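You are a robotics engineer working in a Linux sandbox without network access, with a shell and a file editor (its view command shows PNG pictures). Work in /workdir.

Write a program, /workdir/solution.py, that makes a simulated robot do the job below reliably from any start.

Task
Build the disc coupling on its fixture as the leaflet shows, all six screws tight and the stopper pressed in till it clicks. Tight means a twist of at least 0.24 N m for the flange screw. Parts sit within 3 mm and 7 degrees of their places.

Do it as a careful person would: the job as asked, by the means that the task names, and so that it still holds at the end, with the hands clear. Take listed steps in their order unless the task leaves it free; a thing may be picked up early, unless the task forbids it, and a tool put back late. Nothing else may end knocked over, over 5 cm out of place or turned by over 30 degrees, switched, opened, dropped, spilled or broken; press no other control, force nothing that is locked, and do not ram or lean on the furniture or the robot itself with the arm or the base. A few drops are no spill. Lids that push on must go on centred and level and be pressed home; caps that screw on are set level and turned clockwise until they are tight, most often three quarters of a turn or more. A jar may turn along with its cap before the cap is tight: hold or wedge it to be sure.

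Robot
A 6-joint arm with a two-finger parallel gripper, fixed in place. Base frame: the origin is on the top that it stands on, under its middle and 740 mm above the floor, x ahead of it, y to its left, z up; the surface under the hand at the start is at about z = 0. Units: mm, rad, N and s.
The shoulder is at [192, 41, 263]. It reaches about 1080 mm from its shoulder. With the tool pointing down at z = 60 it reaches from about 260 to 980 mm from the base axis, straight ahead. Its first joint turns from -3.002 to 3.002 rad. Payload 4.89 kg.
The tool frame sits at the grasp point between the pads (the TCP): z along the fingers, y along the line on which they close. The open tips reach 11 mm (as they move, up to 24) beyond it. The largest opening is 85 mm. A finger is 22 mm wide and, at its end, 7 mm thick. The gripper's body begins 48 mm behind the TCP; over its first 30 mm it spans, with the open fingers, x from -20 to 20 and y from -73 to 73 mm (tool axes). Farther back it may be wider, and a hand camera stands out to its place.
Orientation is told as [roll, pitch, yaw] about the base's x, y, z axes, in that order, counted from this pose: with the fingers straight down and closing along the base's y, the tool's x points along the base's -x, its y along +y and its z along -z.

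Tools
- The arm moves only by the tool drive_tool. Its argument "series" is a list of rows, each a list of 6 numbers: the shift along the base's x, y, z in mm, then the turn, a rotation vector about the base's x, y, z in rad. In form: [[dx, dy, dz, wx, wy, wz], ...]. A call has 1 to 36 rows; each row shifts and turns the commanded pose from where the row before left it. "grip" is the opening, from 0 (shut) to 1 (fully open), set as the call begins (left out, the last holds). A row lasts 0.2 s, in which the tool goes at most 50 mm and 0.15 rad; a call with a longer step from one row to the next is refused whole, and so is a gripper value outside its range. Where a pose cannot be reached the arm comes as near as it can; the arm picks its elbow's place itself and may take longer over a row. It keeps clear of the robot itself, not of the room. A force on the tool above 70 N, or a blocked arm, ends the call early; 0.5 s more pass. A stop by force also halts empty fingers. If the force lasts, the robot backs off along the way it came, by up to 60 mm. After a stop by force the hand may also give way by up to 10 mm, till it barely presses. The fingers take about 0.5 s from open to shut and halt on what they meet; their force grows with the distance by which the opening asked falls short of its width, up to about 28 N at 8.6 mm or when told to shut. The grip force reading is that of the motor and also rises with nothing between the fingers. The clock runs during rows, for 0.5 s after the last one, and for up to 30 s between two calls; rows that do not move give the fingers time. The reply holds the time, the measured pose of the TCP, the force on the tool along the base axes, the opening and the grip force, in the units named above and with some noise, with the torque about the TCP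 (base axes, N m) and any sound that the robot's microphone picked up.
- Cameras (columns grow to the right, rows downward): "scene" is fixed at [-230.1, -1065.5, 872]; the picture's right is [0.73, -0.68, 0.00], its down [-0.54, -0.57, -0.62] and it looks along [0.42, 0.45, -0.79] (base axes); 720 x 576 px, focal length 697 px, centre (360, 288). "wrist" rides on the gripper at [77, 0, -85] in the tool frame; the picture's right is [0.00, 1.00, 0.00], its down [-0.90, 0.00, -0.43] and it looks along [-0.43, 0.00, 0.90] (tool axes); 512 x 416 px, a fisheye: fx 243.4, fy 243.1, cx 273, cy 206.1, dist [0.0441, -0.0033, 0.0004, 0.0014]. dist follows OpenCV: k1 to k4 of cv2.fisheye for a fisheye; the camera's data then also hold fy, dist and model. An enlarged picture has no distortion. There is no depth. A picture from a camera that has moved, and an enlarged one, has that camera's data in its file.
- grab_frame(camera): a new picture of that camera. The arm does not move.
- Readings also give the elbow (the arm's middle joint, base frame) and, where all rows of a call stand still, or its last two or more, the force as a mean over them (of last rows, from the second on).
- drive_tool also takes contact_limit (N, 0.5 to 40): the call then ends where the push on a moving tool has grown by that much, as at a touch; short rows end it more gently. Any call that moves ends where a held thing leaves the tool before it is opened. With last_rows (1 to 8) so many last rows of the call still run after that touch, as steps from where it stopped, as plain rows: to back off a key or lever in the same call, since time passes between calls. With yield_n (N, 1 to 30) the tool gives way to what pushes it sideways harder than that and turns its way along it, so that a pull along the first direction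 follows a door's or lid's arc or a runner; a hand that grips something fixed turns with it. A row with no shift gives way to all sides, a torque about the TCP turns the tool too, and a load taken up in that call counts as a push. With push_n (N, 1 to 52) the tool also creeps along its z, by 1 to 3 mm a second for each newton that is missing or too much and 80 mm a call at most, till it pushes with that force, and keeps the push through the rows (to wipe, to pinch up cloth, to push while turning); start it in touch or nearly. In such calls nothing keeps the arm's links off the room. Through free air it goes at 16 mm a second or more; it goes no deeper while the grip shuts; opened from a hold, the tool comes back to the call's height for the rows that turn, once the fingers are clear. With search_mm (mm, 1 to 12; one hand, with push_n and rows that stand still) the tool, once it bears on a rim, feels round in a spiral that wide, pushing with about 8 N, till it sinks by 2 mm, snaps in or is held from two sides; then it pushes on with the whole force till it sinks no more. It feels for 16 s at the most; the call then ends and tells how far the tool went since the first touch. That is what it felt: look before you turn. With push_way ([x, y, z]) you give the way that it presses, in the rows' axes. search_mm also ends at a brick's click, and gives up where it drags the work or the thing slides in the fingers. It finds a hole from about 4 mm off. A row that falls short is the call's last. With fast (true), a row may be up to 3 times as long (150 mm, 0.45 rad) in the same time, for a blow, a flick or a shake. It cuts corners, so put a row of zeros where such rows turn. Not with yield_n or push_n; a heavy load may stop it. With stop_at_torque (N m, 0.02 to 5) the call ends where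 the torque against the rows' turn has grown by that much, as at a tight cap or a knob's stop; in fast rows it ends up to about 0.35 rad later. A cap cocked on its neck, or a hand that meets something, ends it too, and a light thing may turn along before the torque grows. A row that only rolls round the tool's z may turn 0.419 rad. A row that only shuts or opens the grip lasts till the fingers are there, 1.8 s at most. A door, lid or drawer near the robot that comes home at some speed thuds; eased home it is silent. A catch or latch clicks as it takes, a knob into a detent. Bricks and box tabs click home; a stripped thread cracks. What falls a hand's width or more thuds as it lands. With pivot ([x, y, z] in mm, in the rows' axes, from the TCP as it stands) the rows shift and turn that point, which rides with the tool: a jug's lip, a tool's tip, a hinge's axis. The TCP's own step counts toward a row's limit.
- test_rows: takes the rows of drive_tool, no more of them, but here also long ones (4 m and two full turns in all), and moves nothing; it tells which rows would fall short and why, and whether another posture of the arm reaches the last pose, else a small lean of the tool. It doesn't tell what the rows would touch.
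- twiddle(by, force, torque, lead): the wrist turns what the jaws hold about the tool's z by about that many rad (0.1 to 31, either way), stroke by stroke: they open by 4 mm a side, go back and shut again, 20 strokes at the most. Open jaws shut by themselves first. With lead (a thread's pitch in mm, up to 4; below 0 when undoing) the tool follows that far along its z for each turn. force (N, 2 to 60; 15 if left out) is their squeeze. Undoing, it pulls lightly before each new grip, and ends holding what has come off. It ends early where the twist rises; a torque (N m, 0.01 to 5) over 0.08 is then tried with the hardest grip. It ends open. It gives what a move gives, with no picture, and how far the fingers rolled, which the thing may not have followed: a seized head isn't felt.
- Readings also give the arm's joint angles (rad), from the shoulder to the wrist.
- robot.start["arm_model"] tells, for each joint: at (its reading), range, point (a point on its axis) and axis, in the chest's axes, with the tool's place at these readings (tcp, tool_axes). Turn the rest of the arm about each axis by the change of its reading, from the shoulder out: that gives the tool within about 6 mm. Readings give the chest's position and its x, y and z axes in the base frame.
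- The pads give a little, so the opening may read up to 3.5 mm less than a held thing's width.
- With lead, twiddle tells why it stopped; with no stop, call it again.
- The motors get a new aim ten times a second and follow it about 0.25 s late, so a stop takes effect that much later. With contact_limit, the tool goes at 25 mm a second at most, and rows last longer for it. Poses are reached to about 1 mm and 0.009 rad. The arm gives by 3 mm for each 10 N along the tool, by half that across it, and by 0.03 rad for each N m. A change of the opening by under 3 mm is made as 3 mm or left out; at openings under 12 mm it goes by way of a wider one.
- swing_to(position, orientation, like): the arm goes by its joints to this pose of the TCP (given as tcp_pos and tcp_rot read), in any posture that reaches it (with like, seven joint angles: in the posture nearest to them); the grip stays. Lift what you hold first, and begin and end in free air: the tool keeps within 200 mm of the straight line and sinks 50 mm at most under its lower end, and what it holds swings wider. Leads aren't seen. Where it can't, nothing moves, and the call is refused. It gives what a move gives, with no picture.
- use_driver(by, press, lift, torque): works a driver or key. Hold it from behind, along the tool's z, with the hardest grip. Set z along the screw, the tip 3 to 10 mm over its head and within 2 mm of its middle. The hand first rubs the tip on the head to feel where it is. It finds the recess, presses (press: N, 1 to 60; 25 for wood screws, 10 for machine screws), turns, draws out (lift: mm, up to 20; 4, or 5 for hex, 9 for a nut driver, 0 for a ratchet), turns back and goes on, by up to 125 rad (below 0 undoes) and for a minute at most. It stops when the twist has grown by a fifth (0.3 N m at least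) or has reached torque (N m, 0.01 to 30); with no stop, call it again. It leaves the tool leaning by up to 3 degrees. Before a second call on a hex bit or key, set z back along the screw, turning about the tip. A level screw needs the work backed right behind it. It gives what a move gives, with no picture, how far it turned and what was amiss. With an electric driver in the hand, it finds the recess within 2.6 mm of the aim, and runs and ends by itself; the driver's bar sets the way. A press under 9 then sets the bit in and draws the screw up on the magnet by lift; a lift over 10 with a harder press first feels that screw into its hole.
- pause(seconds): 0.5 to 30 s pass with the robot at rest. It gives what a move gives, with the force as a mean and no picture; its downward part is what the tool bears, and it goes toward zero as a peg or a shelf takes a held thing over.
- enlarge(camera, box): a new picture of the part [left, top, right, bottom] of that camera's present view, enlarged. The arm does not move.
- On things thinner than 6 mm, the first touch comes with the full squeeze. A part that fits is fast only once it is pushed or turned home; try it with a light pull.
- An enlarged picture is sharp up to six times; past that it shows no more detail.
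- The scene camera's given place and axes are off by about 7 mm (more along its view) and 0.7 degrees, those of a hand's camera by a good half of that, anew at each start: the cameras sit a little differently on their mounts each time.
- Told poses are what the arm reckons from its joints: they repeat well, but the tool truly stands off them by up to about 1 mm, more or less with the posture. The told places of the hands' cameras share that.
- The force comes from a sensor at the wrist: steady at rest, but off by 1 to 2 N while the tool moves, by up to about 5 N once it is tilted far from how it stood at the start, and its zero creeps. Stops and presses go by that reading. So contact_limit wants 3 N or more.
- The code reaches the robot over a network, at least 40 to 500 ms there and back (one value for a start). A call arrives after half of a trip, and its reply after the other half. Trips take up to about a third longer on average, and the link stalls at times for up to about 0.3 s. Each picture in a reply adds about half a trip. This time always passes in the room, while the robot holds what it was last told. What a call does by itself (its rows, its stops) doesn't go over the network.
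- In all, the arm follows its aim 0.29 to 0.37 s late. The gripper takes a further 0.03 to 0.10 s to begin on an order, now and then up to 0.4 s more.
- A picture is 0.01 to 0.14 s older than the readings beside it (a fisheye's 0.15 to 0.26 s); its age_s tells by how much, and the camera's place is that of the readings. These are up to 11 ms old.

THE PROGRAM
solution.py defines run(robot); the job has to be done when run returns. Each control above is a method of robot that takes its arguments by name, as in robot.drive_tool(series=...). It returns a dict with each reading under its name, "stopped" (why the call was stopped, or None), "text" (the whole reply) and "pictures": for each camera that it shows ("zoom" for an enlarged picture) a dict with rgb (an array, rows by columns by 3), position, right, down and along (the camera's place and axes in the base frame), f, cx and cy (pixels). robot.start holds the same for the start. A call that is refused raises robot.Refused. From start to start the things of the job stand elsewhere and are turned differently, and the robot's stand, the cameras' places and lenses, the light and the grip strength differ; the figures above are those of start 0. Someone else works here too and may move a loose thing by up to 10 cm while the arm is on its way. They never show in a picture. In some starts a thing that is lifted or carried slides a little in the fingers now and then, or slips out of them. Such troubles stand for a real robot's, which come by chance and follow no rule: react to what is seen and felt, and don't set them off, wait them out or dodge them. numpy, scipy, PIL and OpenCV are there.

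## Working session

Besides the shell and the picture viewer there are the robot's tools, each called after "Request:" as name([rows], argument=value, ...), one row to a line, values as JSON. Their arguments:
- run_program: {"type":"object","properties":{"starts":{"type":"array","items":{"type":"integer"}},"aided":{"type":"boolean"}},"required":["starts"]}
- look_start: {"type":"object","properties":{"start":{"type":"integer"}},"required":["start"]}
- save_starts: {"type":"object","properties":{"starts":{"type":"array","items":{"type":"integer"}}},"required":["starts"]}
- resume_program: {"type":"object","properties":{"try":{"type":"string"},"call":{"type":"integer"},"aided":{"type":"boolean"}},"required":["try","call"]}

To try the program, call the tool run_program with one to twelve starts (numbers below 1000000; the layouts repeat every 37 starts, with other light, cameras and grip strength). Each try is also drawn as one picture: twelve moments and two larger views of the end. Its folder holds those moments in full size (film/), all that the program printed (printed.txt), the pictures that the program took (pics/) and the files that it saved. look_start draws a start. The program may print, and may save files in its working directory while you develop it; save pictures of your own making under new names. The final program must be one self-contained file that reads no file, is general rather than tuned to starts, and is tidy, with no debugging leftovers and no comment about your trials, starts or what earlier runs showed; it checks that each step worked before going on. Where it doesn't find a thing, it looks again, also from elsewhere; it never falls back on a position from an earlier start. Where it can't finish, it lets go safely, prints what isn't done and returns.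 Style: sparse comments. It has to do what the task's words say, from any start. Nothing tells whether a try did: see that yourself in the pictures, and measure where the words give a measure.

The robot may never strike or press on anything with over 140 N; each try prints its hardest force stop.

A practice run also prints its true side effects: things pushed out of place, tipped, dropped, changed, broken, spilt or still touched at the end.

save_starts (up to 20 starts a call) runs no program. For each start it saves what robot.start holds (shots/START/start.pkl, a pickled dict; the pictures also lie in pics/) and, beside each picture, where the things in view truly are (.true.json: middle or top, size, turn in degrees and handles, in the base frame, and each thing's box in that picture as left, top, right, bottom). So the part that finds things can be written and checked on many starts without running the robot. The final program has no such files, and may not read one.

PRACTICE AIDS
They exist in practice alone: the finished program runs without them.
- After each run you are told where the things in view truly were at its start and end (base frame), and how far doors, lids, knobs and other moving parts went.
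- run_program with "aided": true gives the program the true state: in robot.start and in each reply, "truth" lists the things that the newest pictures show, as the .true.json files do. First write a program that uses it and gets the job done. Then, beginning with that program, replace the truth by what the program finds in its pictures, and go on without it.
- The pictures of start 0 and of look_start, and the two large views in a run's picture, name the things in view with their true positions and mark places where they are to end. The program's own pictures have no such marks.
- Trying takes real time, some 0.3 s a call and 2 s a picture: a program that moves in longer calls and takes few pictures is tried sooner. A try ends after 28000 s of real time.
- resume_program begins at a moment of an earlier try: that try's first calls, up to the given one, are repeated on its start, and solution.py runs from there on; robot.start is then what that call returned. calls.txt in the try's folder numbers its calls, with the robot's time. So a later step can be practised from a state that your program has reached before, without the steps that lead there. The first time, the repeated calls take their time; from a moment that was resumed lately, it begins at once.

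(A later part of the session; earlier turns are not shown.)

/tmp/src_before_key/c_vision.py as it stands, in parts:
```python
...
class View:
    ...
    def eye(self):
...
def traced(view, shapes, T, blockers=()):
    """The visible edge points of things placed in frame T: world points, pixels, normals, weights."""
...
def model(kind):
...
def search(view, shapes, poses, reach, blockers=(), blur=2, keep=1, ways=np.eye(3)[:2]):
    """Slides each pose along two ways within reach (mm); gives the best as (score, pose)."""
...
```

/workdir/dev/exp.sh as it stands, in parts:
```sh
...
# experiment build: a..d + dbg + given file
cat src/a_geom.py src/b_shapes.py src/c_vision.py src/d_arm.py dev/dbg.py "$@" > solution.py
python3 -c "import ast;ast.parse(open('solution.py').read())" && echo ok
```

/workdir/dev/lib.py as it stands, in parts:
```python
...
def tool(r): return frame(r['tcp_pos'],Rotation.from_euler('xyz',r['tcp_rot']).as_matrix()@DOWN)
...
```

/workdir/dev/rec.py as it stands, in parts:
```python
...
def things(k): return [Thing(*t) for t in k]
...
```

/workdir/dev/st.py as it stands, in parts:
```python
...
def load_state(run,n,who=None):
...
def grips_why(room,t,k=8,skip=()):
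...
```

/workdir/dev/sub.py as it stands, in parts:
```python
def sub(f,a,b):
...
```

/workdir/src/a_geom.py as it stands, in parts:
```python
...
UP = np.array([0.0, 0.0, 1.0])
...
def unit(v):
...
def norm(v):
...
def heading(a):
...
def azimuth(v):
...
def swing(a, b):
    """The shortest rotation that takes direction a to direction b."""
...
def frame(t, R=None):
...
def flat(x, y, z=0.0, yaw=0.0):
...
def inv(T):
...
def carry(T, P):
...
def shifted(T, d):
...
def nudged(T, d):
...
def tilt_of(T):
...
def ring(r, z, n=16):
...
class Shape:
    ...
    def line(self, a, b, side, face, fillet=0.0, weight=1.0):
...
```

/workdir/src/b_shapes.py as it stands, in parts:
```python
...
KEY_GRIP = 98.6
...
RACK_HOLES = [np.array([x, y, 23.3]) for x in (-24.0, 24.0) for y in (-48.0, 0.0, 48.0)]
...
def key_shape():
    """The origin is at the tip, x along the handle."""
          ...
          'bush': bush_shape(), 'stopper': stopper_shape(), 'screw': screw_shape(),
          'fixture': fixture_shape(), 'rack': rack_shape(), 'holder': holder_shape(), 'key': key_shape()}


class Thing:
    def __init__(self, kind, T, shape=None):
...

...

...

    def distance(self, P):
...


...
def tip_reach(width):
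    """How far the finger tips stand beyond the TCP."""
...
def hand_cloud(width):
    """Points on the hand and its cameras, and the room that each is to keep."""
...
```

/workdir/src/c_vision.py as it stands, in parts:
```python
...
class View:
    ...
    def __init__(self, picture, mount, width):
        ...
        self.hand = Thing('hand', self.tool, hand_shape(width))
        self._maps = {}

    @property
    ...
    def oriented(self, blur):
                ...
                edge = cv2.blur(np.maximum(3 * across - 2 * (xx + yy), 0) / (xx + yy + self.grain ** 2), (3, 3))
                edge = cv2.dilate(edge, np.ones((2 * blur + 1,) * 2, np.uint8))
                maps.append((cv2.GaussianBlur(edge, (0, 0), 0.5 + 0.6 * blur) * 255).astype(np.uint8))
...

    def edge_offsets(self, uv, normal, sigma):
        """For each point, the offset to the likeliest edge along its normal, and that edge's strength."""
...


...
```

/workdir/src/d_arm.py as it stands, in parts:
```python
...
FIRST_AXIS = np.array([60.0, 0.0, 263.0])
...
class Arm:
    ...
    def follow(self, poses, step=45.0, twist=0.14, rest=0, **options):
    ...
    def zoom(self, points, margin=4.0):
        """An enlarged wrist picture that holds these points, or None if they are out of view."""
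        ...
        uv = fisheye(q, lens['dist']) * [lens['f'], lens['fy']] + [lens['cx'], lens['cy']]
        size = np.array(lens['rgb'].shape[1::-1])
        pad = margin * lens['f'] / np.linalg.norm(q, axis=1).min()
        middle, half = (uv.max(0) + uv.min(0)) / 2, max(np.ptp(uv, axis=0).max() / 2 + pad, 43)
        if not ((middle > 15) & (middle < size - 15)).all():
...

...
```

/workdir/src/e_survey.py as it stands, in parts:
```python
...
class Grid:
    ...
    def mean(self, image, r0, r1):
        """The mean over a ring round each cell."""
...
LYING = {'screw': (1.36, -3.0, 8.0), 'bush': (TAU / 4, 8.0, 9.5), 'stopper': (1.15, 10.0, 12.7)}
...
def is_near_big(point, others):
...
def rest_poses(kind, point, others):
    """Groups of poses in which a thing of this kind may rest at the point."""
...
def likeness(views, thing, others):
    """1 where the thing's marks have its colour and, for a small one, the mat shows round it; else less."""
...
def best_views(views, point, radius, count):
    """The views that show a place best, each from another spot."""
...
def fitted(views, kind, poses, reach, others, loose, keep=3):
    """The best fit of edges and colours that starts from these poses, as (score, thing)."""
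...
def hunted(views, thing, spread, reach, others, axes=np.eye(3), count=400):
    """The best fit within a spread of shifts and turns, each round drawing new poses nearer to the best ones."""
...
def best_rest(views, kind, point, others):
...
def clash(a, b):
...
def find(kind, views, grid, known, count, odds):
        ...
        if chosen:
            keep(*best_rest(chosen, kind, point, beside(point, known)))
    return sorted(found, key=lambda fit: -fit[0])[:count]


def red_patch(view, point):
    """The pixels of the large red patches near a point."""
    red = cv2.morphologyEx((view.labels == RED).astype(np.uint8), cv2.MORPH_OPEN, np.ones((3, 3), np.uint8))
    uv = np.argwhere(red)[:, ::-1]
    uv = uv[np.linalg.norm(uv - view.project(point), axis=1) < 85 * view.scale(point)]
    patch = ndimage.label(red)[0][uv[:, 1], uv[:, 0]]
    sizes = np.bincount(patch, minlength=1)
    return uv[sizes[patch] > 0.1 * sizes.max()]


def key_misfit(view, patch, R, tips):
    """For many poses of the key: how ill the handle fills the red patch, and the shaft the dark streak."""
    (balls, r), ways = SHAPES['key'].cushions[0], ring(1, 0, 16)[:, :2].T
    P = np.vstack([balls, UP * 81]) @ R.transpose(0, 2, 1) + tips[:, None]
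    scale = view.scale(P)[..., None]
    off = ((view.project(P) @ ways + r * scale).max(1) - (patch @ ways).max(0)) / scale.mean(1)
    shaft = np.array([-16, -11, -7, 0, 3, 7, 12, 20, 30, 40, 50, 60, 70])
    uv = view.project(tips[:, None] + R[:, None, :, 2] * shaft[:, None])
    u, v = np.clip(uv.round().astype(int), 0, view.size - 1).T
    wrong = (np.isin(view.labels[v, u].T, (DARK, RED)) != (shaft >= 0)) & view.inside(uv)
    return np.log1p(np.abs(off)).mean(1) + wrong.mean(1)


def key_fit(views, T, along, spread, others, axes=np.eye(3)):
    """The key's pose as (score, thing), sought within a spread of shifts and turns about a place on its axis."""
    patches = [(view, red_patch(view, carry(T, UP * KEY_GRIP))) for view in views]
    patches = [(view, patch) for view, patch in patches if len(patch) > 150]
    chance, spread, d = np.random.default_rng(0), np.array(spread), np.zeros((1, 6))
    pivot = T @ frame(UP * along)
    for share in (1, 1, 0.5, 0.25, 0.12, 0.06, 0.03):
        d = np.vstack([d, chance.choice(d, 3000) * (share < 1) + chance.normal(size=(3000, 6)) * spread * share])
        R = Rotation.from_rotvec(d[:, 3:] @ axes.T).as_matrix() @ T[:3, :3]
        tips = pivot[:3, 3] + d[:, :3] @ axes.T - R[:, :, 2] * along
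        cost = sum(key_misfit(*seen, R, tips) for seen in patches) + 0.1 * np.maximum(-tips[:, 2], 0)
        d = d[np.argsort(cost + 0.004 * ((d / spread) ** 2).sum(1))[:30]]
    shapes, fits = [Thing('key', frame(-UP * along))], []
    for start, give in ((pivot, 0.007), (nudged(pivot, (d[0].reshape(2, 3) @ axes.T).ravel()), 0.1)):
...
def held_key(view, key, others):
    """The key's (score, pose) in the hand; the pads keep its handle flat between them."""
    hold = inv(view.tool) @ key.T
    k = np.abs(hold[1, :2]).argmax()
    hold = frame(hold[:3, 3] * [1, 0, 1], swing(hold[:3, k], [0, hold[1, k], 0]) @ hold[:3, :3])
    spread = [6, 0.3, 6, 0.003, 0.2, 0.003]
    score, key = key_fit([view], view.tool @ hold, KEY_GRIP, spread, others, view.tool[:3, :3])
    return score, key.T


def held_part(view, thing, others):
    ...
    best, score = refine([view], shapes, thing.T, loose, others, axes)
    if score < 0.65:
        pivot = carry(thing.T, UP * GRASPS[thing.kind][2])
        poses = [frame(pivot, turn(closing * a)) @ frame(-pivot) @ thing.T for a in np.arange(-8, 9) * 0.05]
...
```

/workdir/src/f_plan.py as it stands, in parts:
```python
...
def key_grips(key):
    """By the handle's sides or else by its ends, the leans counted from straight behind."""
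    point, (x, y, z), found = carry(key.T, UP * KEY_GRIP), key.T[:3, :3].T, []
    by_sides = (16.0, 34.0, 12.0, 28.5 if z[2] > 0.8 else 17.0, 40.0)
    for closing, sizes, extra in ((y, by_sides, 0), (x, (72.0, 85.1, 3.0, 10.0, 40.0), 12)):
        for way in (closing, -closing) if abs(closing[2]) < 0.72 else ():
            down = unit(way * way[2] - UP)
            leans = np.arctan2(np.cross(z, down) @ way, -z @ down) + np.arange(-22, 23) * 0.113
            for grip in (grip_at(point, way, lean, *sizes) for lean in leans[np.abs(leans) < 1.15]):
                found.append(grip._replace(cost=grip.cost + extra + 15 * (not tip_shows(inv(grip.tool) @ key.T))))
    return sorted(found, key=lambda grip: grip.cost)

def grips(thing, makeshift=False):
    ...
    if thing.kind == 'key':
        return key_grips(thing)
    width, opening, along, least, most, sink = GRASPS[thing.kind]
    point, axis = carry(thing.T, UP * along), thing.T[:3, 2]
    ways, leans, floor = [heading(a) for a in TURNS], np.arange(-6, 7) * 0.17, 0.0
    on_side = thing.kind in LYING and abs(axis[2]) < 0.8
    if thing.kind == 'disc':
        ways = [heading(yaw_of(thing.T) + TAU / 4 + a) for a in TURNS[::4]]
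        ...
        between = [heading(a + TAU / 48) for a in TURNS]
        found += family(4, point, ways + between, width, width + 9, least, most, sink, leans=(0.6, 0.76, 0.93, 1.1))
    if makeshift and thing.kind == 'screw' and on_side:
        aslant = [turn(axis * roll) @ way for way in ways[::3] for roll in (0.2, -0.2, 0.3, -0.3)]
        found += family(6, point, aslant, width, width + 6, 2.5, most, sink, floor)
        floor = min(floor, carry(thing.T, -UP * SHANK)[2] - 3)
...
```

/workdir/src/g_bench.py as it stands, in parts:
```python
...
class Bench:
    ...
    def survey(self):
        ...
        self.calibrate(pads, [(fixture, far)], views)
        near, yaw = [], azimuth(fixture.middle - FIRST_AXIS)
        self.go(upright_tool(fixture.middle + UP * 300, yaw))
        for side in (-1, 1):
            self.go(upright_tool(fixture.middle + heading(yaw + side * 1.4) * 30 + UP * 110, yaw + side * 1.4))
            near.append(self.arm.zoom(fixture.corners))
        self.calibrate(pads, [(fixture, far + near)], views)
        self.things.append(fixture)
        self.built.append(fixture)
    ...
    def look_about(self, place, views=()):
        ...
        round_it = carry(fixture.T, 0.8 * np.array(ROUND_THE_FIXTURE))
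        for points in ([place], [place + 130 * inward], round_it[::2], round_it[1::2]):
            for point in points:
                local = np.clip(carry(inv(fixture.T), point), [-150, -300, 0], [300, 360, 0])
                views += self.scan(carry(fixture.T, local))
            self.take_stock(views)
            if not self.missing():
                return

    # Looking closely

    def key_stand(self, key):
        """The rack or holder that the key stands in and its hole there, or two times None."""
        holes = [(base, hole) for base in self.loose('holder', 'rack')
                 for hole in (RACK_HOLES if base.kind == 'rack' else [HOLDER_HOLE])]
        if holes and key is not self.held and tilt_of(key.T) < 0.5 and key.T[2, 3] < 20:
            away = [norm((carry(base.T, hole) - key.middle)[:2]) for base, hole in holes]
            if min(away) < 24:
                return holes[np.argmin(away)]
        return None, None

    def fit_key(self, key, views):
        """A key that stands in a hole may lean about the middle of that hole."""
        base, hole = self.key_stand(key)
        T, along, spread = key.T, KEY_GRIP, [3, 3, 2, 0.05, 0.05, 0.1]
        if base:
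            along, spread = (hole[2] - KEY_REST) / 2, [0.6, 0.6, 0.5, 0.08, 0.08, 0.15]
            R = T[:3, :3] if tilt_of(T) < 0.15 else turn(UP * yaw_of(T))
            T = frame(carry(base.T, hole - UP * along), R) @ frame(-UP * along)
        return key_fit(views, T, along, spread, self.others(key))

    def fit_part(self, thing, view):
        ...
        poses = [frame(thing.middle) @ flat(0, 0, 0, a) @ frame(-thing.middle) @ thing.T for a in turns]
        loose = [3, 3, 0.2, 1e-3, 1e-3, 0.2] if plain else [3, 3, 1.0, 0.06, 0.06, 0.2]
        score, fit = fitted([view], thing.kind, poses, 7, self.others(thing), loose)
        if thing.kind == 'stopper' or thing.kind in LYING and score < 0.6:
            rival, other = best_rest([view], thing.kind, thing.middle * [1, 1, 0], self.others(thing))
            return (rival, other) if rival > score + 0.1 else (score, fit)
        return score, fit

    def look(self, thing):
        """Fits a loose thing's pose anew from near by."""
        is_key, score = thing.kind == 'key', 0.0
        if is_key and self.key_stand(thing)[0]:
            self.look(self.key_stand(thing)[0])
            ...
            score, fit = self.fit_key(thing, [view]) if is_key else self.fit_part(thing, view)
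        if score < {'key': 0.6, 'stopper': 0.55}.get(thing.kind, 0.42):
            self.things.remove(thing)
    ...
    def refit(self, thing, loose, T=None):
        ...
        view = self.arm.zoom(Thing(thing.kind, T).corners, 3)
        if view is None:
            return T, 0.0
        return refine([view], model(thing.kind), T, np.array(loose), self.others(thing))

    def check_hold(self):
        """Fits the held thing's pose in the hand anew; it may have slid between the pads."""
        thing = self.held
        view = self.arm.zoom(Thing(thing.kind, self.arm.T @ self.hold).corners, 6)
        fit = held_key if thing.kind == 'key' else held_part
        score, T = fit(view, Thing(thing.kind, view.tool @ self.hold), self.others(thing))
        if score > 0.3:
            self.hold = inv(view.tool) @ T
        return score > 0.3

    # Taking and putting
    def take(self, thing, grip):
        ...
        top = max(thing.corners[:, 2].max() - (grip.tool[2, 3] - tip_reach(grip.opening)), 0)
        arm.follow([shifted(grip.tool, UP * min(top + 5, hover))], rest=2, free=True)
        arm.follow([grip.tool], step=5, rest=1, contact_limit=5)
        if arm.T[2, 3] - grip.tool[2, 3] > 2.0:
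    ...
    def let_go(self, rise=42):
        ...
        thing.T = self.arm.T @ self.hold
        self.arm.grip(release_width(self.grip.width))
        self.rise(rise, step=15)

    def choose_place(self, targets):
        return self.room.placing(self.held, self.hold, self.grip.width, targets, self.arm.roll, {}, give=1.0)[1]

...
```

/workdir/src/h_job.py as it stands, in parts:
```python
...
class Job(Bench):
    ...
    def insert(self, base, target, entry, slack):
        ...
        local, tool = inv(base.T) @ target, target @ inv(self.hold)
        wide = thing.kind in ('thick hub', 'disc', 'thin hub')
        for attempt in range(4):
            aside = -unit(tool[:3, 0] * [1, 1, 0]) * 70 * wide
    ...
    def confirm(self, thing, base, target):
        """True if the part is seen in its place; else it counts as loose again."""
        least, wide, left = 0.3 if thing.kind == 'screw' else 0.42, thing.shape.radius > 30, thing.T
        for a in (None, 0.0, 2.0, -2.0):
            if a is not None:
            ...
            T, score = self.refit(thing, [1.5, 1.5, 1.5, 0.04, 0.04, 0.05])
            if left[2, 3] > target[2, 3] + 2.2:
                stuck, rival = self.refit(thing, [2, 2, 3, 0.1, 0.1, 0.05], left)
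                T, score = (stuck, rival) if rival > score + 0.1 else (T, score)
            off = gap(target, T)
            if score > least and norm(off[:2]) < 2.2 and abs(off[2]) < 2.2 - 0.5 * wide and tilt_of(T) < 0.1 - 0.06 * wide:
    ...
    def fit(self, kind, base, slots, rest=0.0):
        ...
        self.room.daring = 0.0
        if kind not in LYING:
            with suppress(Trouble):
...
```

```bash
cd /workdir/dev; cp -r ../src /workdir/dev/src_026; python3 - <<'E'
from sub import sub
# --- shapes: wide kinds
sub('b_shapes.py',"""class Thing:""","""WIDE = ('thick hub', 'disc', 'thin hub')


class Thing:""")
sub('b_shapes.py',"""key_shape()}


WIDE""","""key_shape()}
WIDE""")
# --- vision: edges that known things do not explain
sub('c_vision.py',"""        self._maps = {}
""","""        self._maps, self._open = {}, 1.0
""")
sub('c_vision.py',"""                edge = cv2.dilate(edge, np.ones""","""                edge = cv2.dilate(edge * self._open, np.ones""")
sub('c_vision.py',"""    def edge_offsets(""","""    def pass_over(self, things):
        \"\"\"Keeps the edges of these things out of all searches.\"\"\"
        self._maps, self._open = {}, np.ones(self.rgb.shape[:2], np.float32)
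        P, uv, normal, _ = traced(self, things, np.eye(4))
        for u, along, scale in zip(uv, normal[:, ::-1] * [-1, 1], self.scale(P)):
            ends = [tuple(map(int, (u + side * scale * along).round())) for side in (-1, 1)]
            cv2.line(self._open, *ends, 0, int(3 + scale))

    def edge_offsets(""")
# --- zoom on things that are partly out of view
sub('d_arm.py',"""        size = np.array(lens['rgb'].shape[1::-1])
""","""        size = np.array(lens['rgb'].shape[1::-1])
        uv = np.clip(uv, 0, size)
""")
# --- survey
sub('e_survey.py',"""            keep(*best_rest(chosen, kind, point, beside(point, known)))
    return sorted(found, key=lambda fit: -fit[0])[:count]
""","""            keep(*best_rest(chosen, kind, point, beside(point, known)))
    found.sort(key=lambda fit: -fit[0])
    if kind in WIDE and not (found and found[0][0] > 0.75):
        places = [t.middle for _, t in found[:1]] + [t.middle for t in known if t.kind in ('fixture', 'rack')]
        return find_leaning(kind, views, known, places) or found[:1]
    return found[:count]


def top_of(things, P):
    \"\"\"The height of the highest of these things over each point.\"\"\"
    levels = np.arange(0.5, 100)
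    columns = (P * [1, 1, 0])[..., None, :] + levels[:, None] * UP
    return np.max([((t.distance(columns) < 0) * (levels + 0.5)).max(-1) for t in things] + [0 * P[..., 0]], axis=0)


def find_leaning(kind, views, known, places):
    \"\"\"A wide part that rests on other things near one of the places, in a list that may be empty.\"\"\"
    for place in places:
        others, chosen = beside(place, known), best_views(views, place, 80, 3)
        if chosen:
            z = 8 + 0.6 * top_of(others, place + ring(30, 0)).mean()
            score, thing = hunted(chosen, Thing(kind, flat(*place[:2], z)), [0, 0, 12, 0.14, 0.14, 0.7], 75, others)
            if score > 0.7:
                return [(score, thing)]
    return []


def find_perched(kind, views, base, known):
    \"\"\"A small part that lies on the base or on what is built there, as (score, thing).\"\"\"
    chance, view, others = np.random.default_rng(0), views[0], beside(base.middle, known)
    view.pass_over(others)
    rests = [T for group in rest_poses(kind, np.zeros(3), []) for T in group * (16 // len(group) or 1)]
    rests += [frame(UP * 4)] * 8 * (kind == 'screw')
    P = carry(base.T, chance.uniform(base.shape.lo, base.shape.hi, (1500, 3))) * [1, 1, 0]
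    P[:, 2] = np.sort(top_of(others, P[:, None] + ring(5, 0, 5)))[:, 3]
    poses = [nudged(rests[k % len(rests)], np.r_[p, chance.normal(size=3) * 0.15]) for k, p in enumerate(P)]
    fits, tried = [(0.0, None)], []
    for _, T in search(view, model(kind), poses, 10, others, 3, 300):
        thing = Thing(kind, T)
        if len(tried) < 8 and likeness(views, thing, others) > 0.5 and \\
                not any(clash(thing, other) for other in tried + [t for t in others if t.kind == kind]):
            tried.append(thing)
            fits.append(hunted(views, thing, [0, 0, 4, 0.2, 0.2, 0.2], 4, others, count=120))
    return max(fits, key=lambda fit: fit[0])
""")
sub('e_survey.py',"""    \"\"\"The key's (score, pose) in the hand; the pads keep its handle flat between them.\"\"\"
    hold = inv(view.tool) @ key.T
    k = np.abs(hold[1, :2]).argmax()
    hold = frame(hold[:3, 3] * [1, 0, 1], swing(hold[:3, k], [0, hold[1, k], 0]) @ hold[:3, :3])
    spread = [6, 0.3, 6, 0.003, 0.2, 0.003]
    score, key = key_fit([view], view.tool @ hold, KEY_GRIP, spread, others, view.tool[:3, :3])
    return score, key.T
""","""    \"\"\"The key's (score, pose) in the hand; the pads keep its handle, or else its shaft, flat between them.\"\"\"
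    by_shaft = view.width < 10
    along = carry(inv(key.T) @ view.tool, UP * tip_reach(view.width))[2] if by_shaft else KEY_GRIP
    hold = inv(view.tool) @ key.T @ frame(UP * along)
    axis = hold[:3, 2 if by_shaft else np.abs(hold[1, :3]).argmax()]
    hold = frame(hold[:3, 3] * [1, 0, 1], swing(axis, axis * ([1, 0, 1] if by_shaft else [0, 1, 0])) @ hold[:3, :3])
    T, spread, axes = view.tool @ hold @ frame(-UP * along), [6, 0.3, 6, 0.003, 0.2, 0.003], view.tool[:3, :3]
    if by_shaft:
        spread, axes = [1.5, 0.3, 6, 0.003, 0.05, 0.25], np.column_stack([np.cross(axes[:, 1], T[:3, 2]), axes[:, 1], T[:3, 2]])
    score, key = key_fit([view], T, along, spread, others, axes)
    return score, key.T
""")
sub('e_survey.py',"""    if score < 0.65:
        pivot =""","""    if score < 0.72 and thing.kind in WIDE:
        axes = np.column_stack([np.cross(closing, thing.T[:3, 2]), closing, thing.T[:3, 2]])
        rival, fit = hunted([view], thing, [2, 0.5, 3, 0.03, 0.12, 0.15], 5, others, axes)
        return (rival, fit.T) if rival > score + 0.05 else (score, best)
    if score < 0.65:
        pivot =""")
# --- planning
sub('f_plan.py','''    """By the handle's sides or else by its ends, the leans counted from straight behind."""
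    point, (x, y, z), found = carry(key.T, UP * KEY_GRIP), key.T[:3, :3].T, []
    by_sides = (16.0, 34.0, 12.0, 28.5 if z[2] > 0.8 else 17.0, 40.0)
    for closing, sizes, extra in ((y, by_sides, 0), (x, (72.0, 85.1, 3.0, 10.0, 40.0), 12)):
        for way in (closing, -closing) if abs(closing[2]) < 0.72 else ():
            down = unit(way * way[2] - UP)
            leans = np.arctan2(np.cross(z, down) @ way, -z @ down) + np.arange(-22, 23) * 0.113
            for grip in (grip_at(point, way, lean, *sizes) for lean in leans[np.abs(leans) < 1.15]):
                found.append(grip._replace(cost=grip.cost + extra + 15 * (not tip_shows(inv(grip.tool) @ key.T))))
''','''    """By the handle's sides, the leans counted from straight behind; if it lies, also by the shaft or across an arm."""
    (_, y, z), found = key.T[:3, :3].T, []
    holds = [(0, KEY_GRIP, y, 0, (16.0, 34.0, 12.0, 28.5 if z[2] > 0.8 else 17.0, 40.0))]
    if abs(z[2]) < 0.9:
        holds += [(0, along, unit(np.cross(UP, z)), 24 - 0.2 * along - sink, (6.4, 20.0, 3.0, 8.0, sink))
                  for along in (20, 38, 52) for sink in (4.5, 8.0)]
        holds += [(x, KEY_GRIP, z, 12, (19.8, 32.0, 3.0, 9.0, 5.5)) for x in (22, -22)]
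    for x, along, closing, extra, sizes in holds:
        for way in (closing, -closing) if abs(closing[2]) < 0.72 else ():
            down = unit(way * way[2] - UP)
            leans = np.arctan2(np.cross(z, down) @ way, -z @ down) + np.arange(-30, 31) * 0.113
            for lean in leans[np.abs(leans) < 1.15]:
                grip = grip_at(carry(key.T, [x, 0, along]), way, lean, *sizes)
                if not extra or key.distance(carry(grip.tool, hand_cloud(round(grip.opening))[0])).min() > 3:
                    found.append(grip._replace(cost=grip.cost + extra + 15 * (not tip_shows(inv(grip.tool) @ key.T))))
''')
sub('f_plan.py','''        return key_grips(thing)
''','''        return key_grips(thing)
    if thing.kind in WIDE and tilt_of(thing.T) > 0.02:
        level = Thing(thing.kind, flat(0, 0))
        found = [grip._replace(tool=thing.T @ grip.tool) for grip in grips(level, makeshift)]
        return sorted((g._replace(cost=g.cost + 12 * abs(g.tool[2, 1])) for g in found), key=lambda grip: grip.cost)
''')
sub('f_plan.py','''leans=(0.6, 0.76, 0.93, 1.1))
''','''leans=(0.6, 0.76, 0.93, 1.1))
        if thing.kind == 'screw':
            found += family(12, carry(thing.T, UP * 5.5), ways, 13.0, 24.0, 1.0, 3.0, 3.5)
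''')
# --- bench
sub('g_bench.py',"""        loose = [3, 3, 0.2, 1e-3, 1e-3, 0.2] if plain else [3, 3, 1.0, 0.06, 0.06, 0.2]
        score, fit = fitted([view], thing.kind, poses, 7, self.others(thing), loose)
        if thing.kind == 'stopper' or thing.kind in LYING and score < 0.6:
            rival, other = best_rest([view], thing.kind, thing.middle * [1, 1, 0], self.others(thing))
            return (rival, other) if rival > score + 0.1 else (score, fit)
        return score, fit
""","""        loose = [3, 3, 0.2, 1e-3, 1e-3, 0.2] if plain else [3, 3, 1.0, 0.06, 0.06, 0.2]
        others, rivals = self.others(thing), []
        score, fit = fitted([view], thing.kind, poses, 7, others, loose)
        if thing.kind in WIDE and score < 0.75:
            rivals = [hunted([view], Thing(thing.kind, shifted(thing.T, UP * 5 * plain)), [0, 0, 7, .12, .12, .2], 14, others)]
        elif thing.kind == 'stopper' or thing.kind in LYING and score < 0.6:
            rivals = [best_rest([view], thing.kind, thing.middle * [1, 1, 0], others)]
            if is_near_big(thing.middle, others):
                rivals.append(hunted([view], thing, [0, 0, 3, 0.2, 0.2, 0.2], 7, others, count=150))
        return max([(score, fit)] + [rival for rival in rivals if rival[0] > score + 0.1], key=lambda fit: fit[0])
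""")
sub('g_bench.py',"""        if score < {'key': 0.6, 'stopper': 0.55}.get(thing.kind, 0.42):""","""        if score < (0.58 if thing.kind in ('key', 'stopper', *WIDE) else 0.42):""")
sub('g_bench.py',"""        fit = held_key if thing.kind == 'key' else held_part
        score, T = fit(view, Thing(thing.kind, view.tool @ self.hold), self.others(thing))
        if score > 0.3:
            self.hold = inv(view.tool) @ T
        return score > 0.3
""","""        if view is None:
            return False
        fit = held_key if thing.kind == 'key' else held_part
        score, T = fit(view, Thing(thing.kind, view.tool @ self.hold), self.others(thing))
        seen = score > (0.55 if thing.kind in WIDE else 0.3)
        if seen:
            self.hold = inv(view.tool) @ T
        return seen
""")
sub('g_bench.py',"""        arm.follow([shifted(grip.tool, UP * min(top + 5, hover))], rest=2, free=True)
""","""        up = thing.T[:3, 2] if thing.kind == 'disc' else UP
        arm.follow([shifted(grip.tool, up * min(top + 5, hover))], rest=2, free=True)
""")
sub('g_bench.py',"""        self.arm.grip(release_width(self.grip.width))
""","""        self.arm.grip(release_width(self.grip.width))
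        if thing.kind == 'key' and self.grip.width < 10:
            # Out from under the handle.
            self.arm.follow([self.arm.aim @ frame(UP * -30)], step=10, rest=1, free=True)
""")
sub('g_bench.py',"""        for points in ([place], [place + 130 * inward], round_it[::2], round_it[1::2]):
            for point in points:
                local = np.clip(carry(inv(fixture.T), point), [-150, -300, 0], [300, 360, 0])
                views += self.scan(carry(fixture.T, local))
            self.take_stock(views)
            if not self.missing():
                return
""","""        for points in ([place], [place + 130 * inward], round_it[::2], round_it[1::2]):
            for point in points:
                local = np.clip(carry(inv(fixture.T), point), [-150, -300, 0], [300, 360, 0])
                views += self.scan(carry(fixture.T, local))
            self.take_stock(views)
            if not self.missing():
                return
        for base in sorted([fixture] + self.loose('rack'), key=lambda t: norm(t.middle - place)):
            if self.missing().keys() & LYING:
                self.look_on(base)

    def near_views(self, thing, height):
        \"\"\"Pictures of a thing from two sides.\"\"\"
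        views, yaw = [], azimuth(thing.middle - FIRST_AXIS)
        for a in (yaw - 1.4, yaw + 1.4):
            self.go(within_reach(upright_tool(thing.middle + heading(a) * 30 + UP * height, a)))
            views.append(self.arm.zoom(thing.corners))
        return [view for view in views if view]

    def look_on(self, base):
        \"\"\"Looks for the missing small parts on top of the fixture or the rack.\"\"\"
        views = self.near_views(base, 150)
        for kind in self.missing().keys() & LYING:
            known = [t for t in self.things if t is not self.held]
            fits = [find_perched(kind, views[k:] + views[:k], base, known) for k in range(len(views))]
            score, thing = max(fits + [(0.0, None)], key=lambda fit: fit[0])
            if score > 0.5:
                self.things.append(thing)
""")
sub('g_bench.py',"""        near, yaw = [], azimuth(fixture.middle - FIRST_AXIS)
        self.go(upright_tool(fixture.middle + UP * 300, yaw))
        for side in (-1, 1):
            self.go(upright_tool(fixture.middle + heading(yaw + side * 1.4) * 30 + UP * 110, yaw + side * 1.4))
            near.append(self.arm.zoom(fixture.corners))
        self.calibrate(pads, [(fixture, far + near)], views)
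""","""        self.go(upright_tool(fixture.middle + UP * 300, azimuth(fixture.middle - FIRST_AXIS)))
        self.calibrate(pads, [(fixture, far + self.near_views(fixture, 110))], views)
""")
# --- job
sub('h_job.py',"""        wide = thing.kind in ('thick hub', 'disc', 'thin hub')
""","""        wide = thing.kind in WIDE
""")
sub('h_job.py',"""        least, wide, left = 0.3 if thing.kind == 'screw' else 0.42, thing.shape.radius > 30, thing.T
""","""        wide = thing.kind in WIDE
        least = 0.6 if wide else 0.3 if thing.kind == 'screw' else 0.45
""")
sub('h_job.py',"""            if left[2, 3] > target[2, 3] + 2.2:
                stuck, rival = self.refit(thing, [2, 2, 3, 0.1, 0.1, 0.05], left)
                T, score = (stuck, rival) if rival > score + 0.1 else (T, score)
""","")
sub('h_job.py',"""        if kind not in LYING:""","""        if kind in WIDE:""")
E
bash build.sh
cat > t55.py <<'E'
from dv import *
for run,n in (('26:77',320),('26:79',335),('26:79',360),('26:79',393)):
    S,room,th=load_state(run,n+30 if n==335 else n,'move_key') if n!=335 else load_state(run,336,'move_key')
    key=[t for t in th if t.kind=='key'][0];t0=time.time();G=grips(key);print(run,n,len(G),'%.2fs'%(time.time()-t0));grips_why(room,key,4)
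    rack=[t for t in th if t.kind=='rack'][0];tg=[flat(p[0],p[1],5,a) for p in carry(rack.T,RACK_HOLES)[:3] for a in TURNS[::2]]
    p=room.plan([key],tg,0,makeshift=True);print('  plan %.0f'%p.cost,p.thing and 'lean %.0f w%.0f -> lean %.0f'%(np.degrees(lean_of(p.grip.tool)),p.grip.width,np.degrees(lean_of(p.target@inv(key.T)@p.grip.tool))),p.thing and carry(inv(p.grip.tool)@key.T,[[0,0,0],[0,0,98]]).round(0).tolist())
E
python3 t55.py
```

```text
2490 solution.py
26:77 320 284 0.16s
key [-160.05   98.45   19.76] yaw13.0 z[-0.222  0.975 -0.011] r808 n 284 reach 138
     13 lean 19 w6/20 {}
     13 lean 6 w20/32 {}
     14 lean 13 w6/20 {}
     14 lean 6 w6/20 {}
  plan 100 None None
26:79 335 278 0.13s
key [-331.43  421.2    36.42] yaw-118.1 z[ 0.84  -0.474 -0.265] r1063 n 278 reach 0
  plan 100 None None
26:79 360 282 0.14s
key [-0.3  96.66 40.18] yaw-92.5 z[-0.994  0.05  -0.096] r698 n 282 reach 272
     7 lean 8 w6/20 {}
     8 lean 8 w6/20 {}
     8 lean 15 w6/20 {}
     8 lean 2 w6/20 {}
  plan 32 lean 50 w6 -> lean 45 [[34.0, 0.0, 58.0], [-36.0, 0.0, -11.0]]
26:79 393 306 0.14s
key [276.6   22.72   3.83] yaw-120.1 z[-0.864  0.5    0.054] r601 n 306 reach 176
     6 lean 3 w6/20 {}
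     6 lean 3 w6/20 {}
     7 lean 9 w6/20 {}
     8 lean 9 w6/20 {}
  plan 26 lean 42 w6 -> lean 45 [[31.0, 0.0, 58.0], [-39.0, 0.0, -11.0]]
```

```bash
cd /workdir; wc -l src/*; cat dev/build.sh; ls dev; ls
```

```text
   252 src/a_geom.py
   250 src/b_shapes.py
   232 src/c_vision.py
   141 src/d_arm.py
   379 src/e_survey.py
   315 src/f_plan.py
   419 src/g_bench.py
   394 src/h_job.py
  2382 total
cd /workdir; cat src/*.py > solution.py; [ "$1" = final ] || cat dev/tap.py "$@" >> solution.py; python3 -m py_compile solution.py && wc -l solution.py
ba.json
ba.py
ba1.py
ba2.py
ba3.py
build.sh
cal0.py
dbg.py
dv.py
e1.py
e10.py
e2.py
e3.py
e4.py
e5.py
e6.py
e7.py
e8.py
e9.py
e_common.py
exp.sh
flt.sh
ld.py
lg.py
lib.py
mk.sh
mock.py
mont.py
only_survey.py
rec.py
sm.py
sq.py
src_026
st.py
stress.py
sub.py
sv.py
t1.py
t10.py
t11.py
t12.py
t13.py
t14.py
t15.py
t16.py
t17.py
t18.py
t19.py
t2.py
t20.py
t21.py
t22.py
t23.py
t24.py
t25.py
t3.py
t30.py
t31.py
t32.py
t33.py
t4.py
t40.py
t41.py
t42.py
t43.py
t44.py
t45.py
t46.py
t47.py
t48.py
t5.py
t50.py
t51.py
t52.py
t53.py
t54.py
t55.py
t6.py
t7.py
t8.py
t9.py
tap.py
tg.py
x0.py
__pycache__
dev
pics
runs
shots
solution.py
src
start0
v
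```

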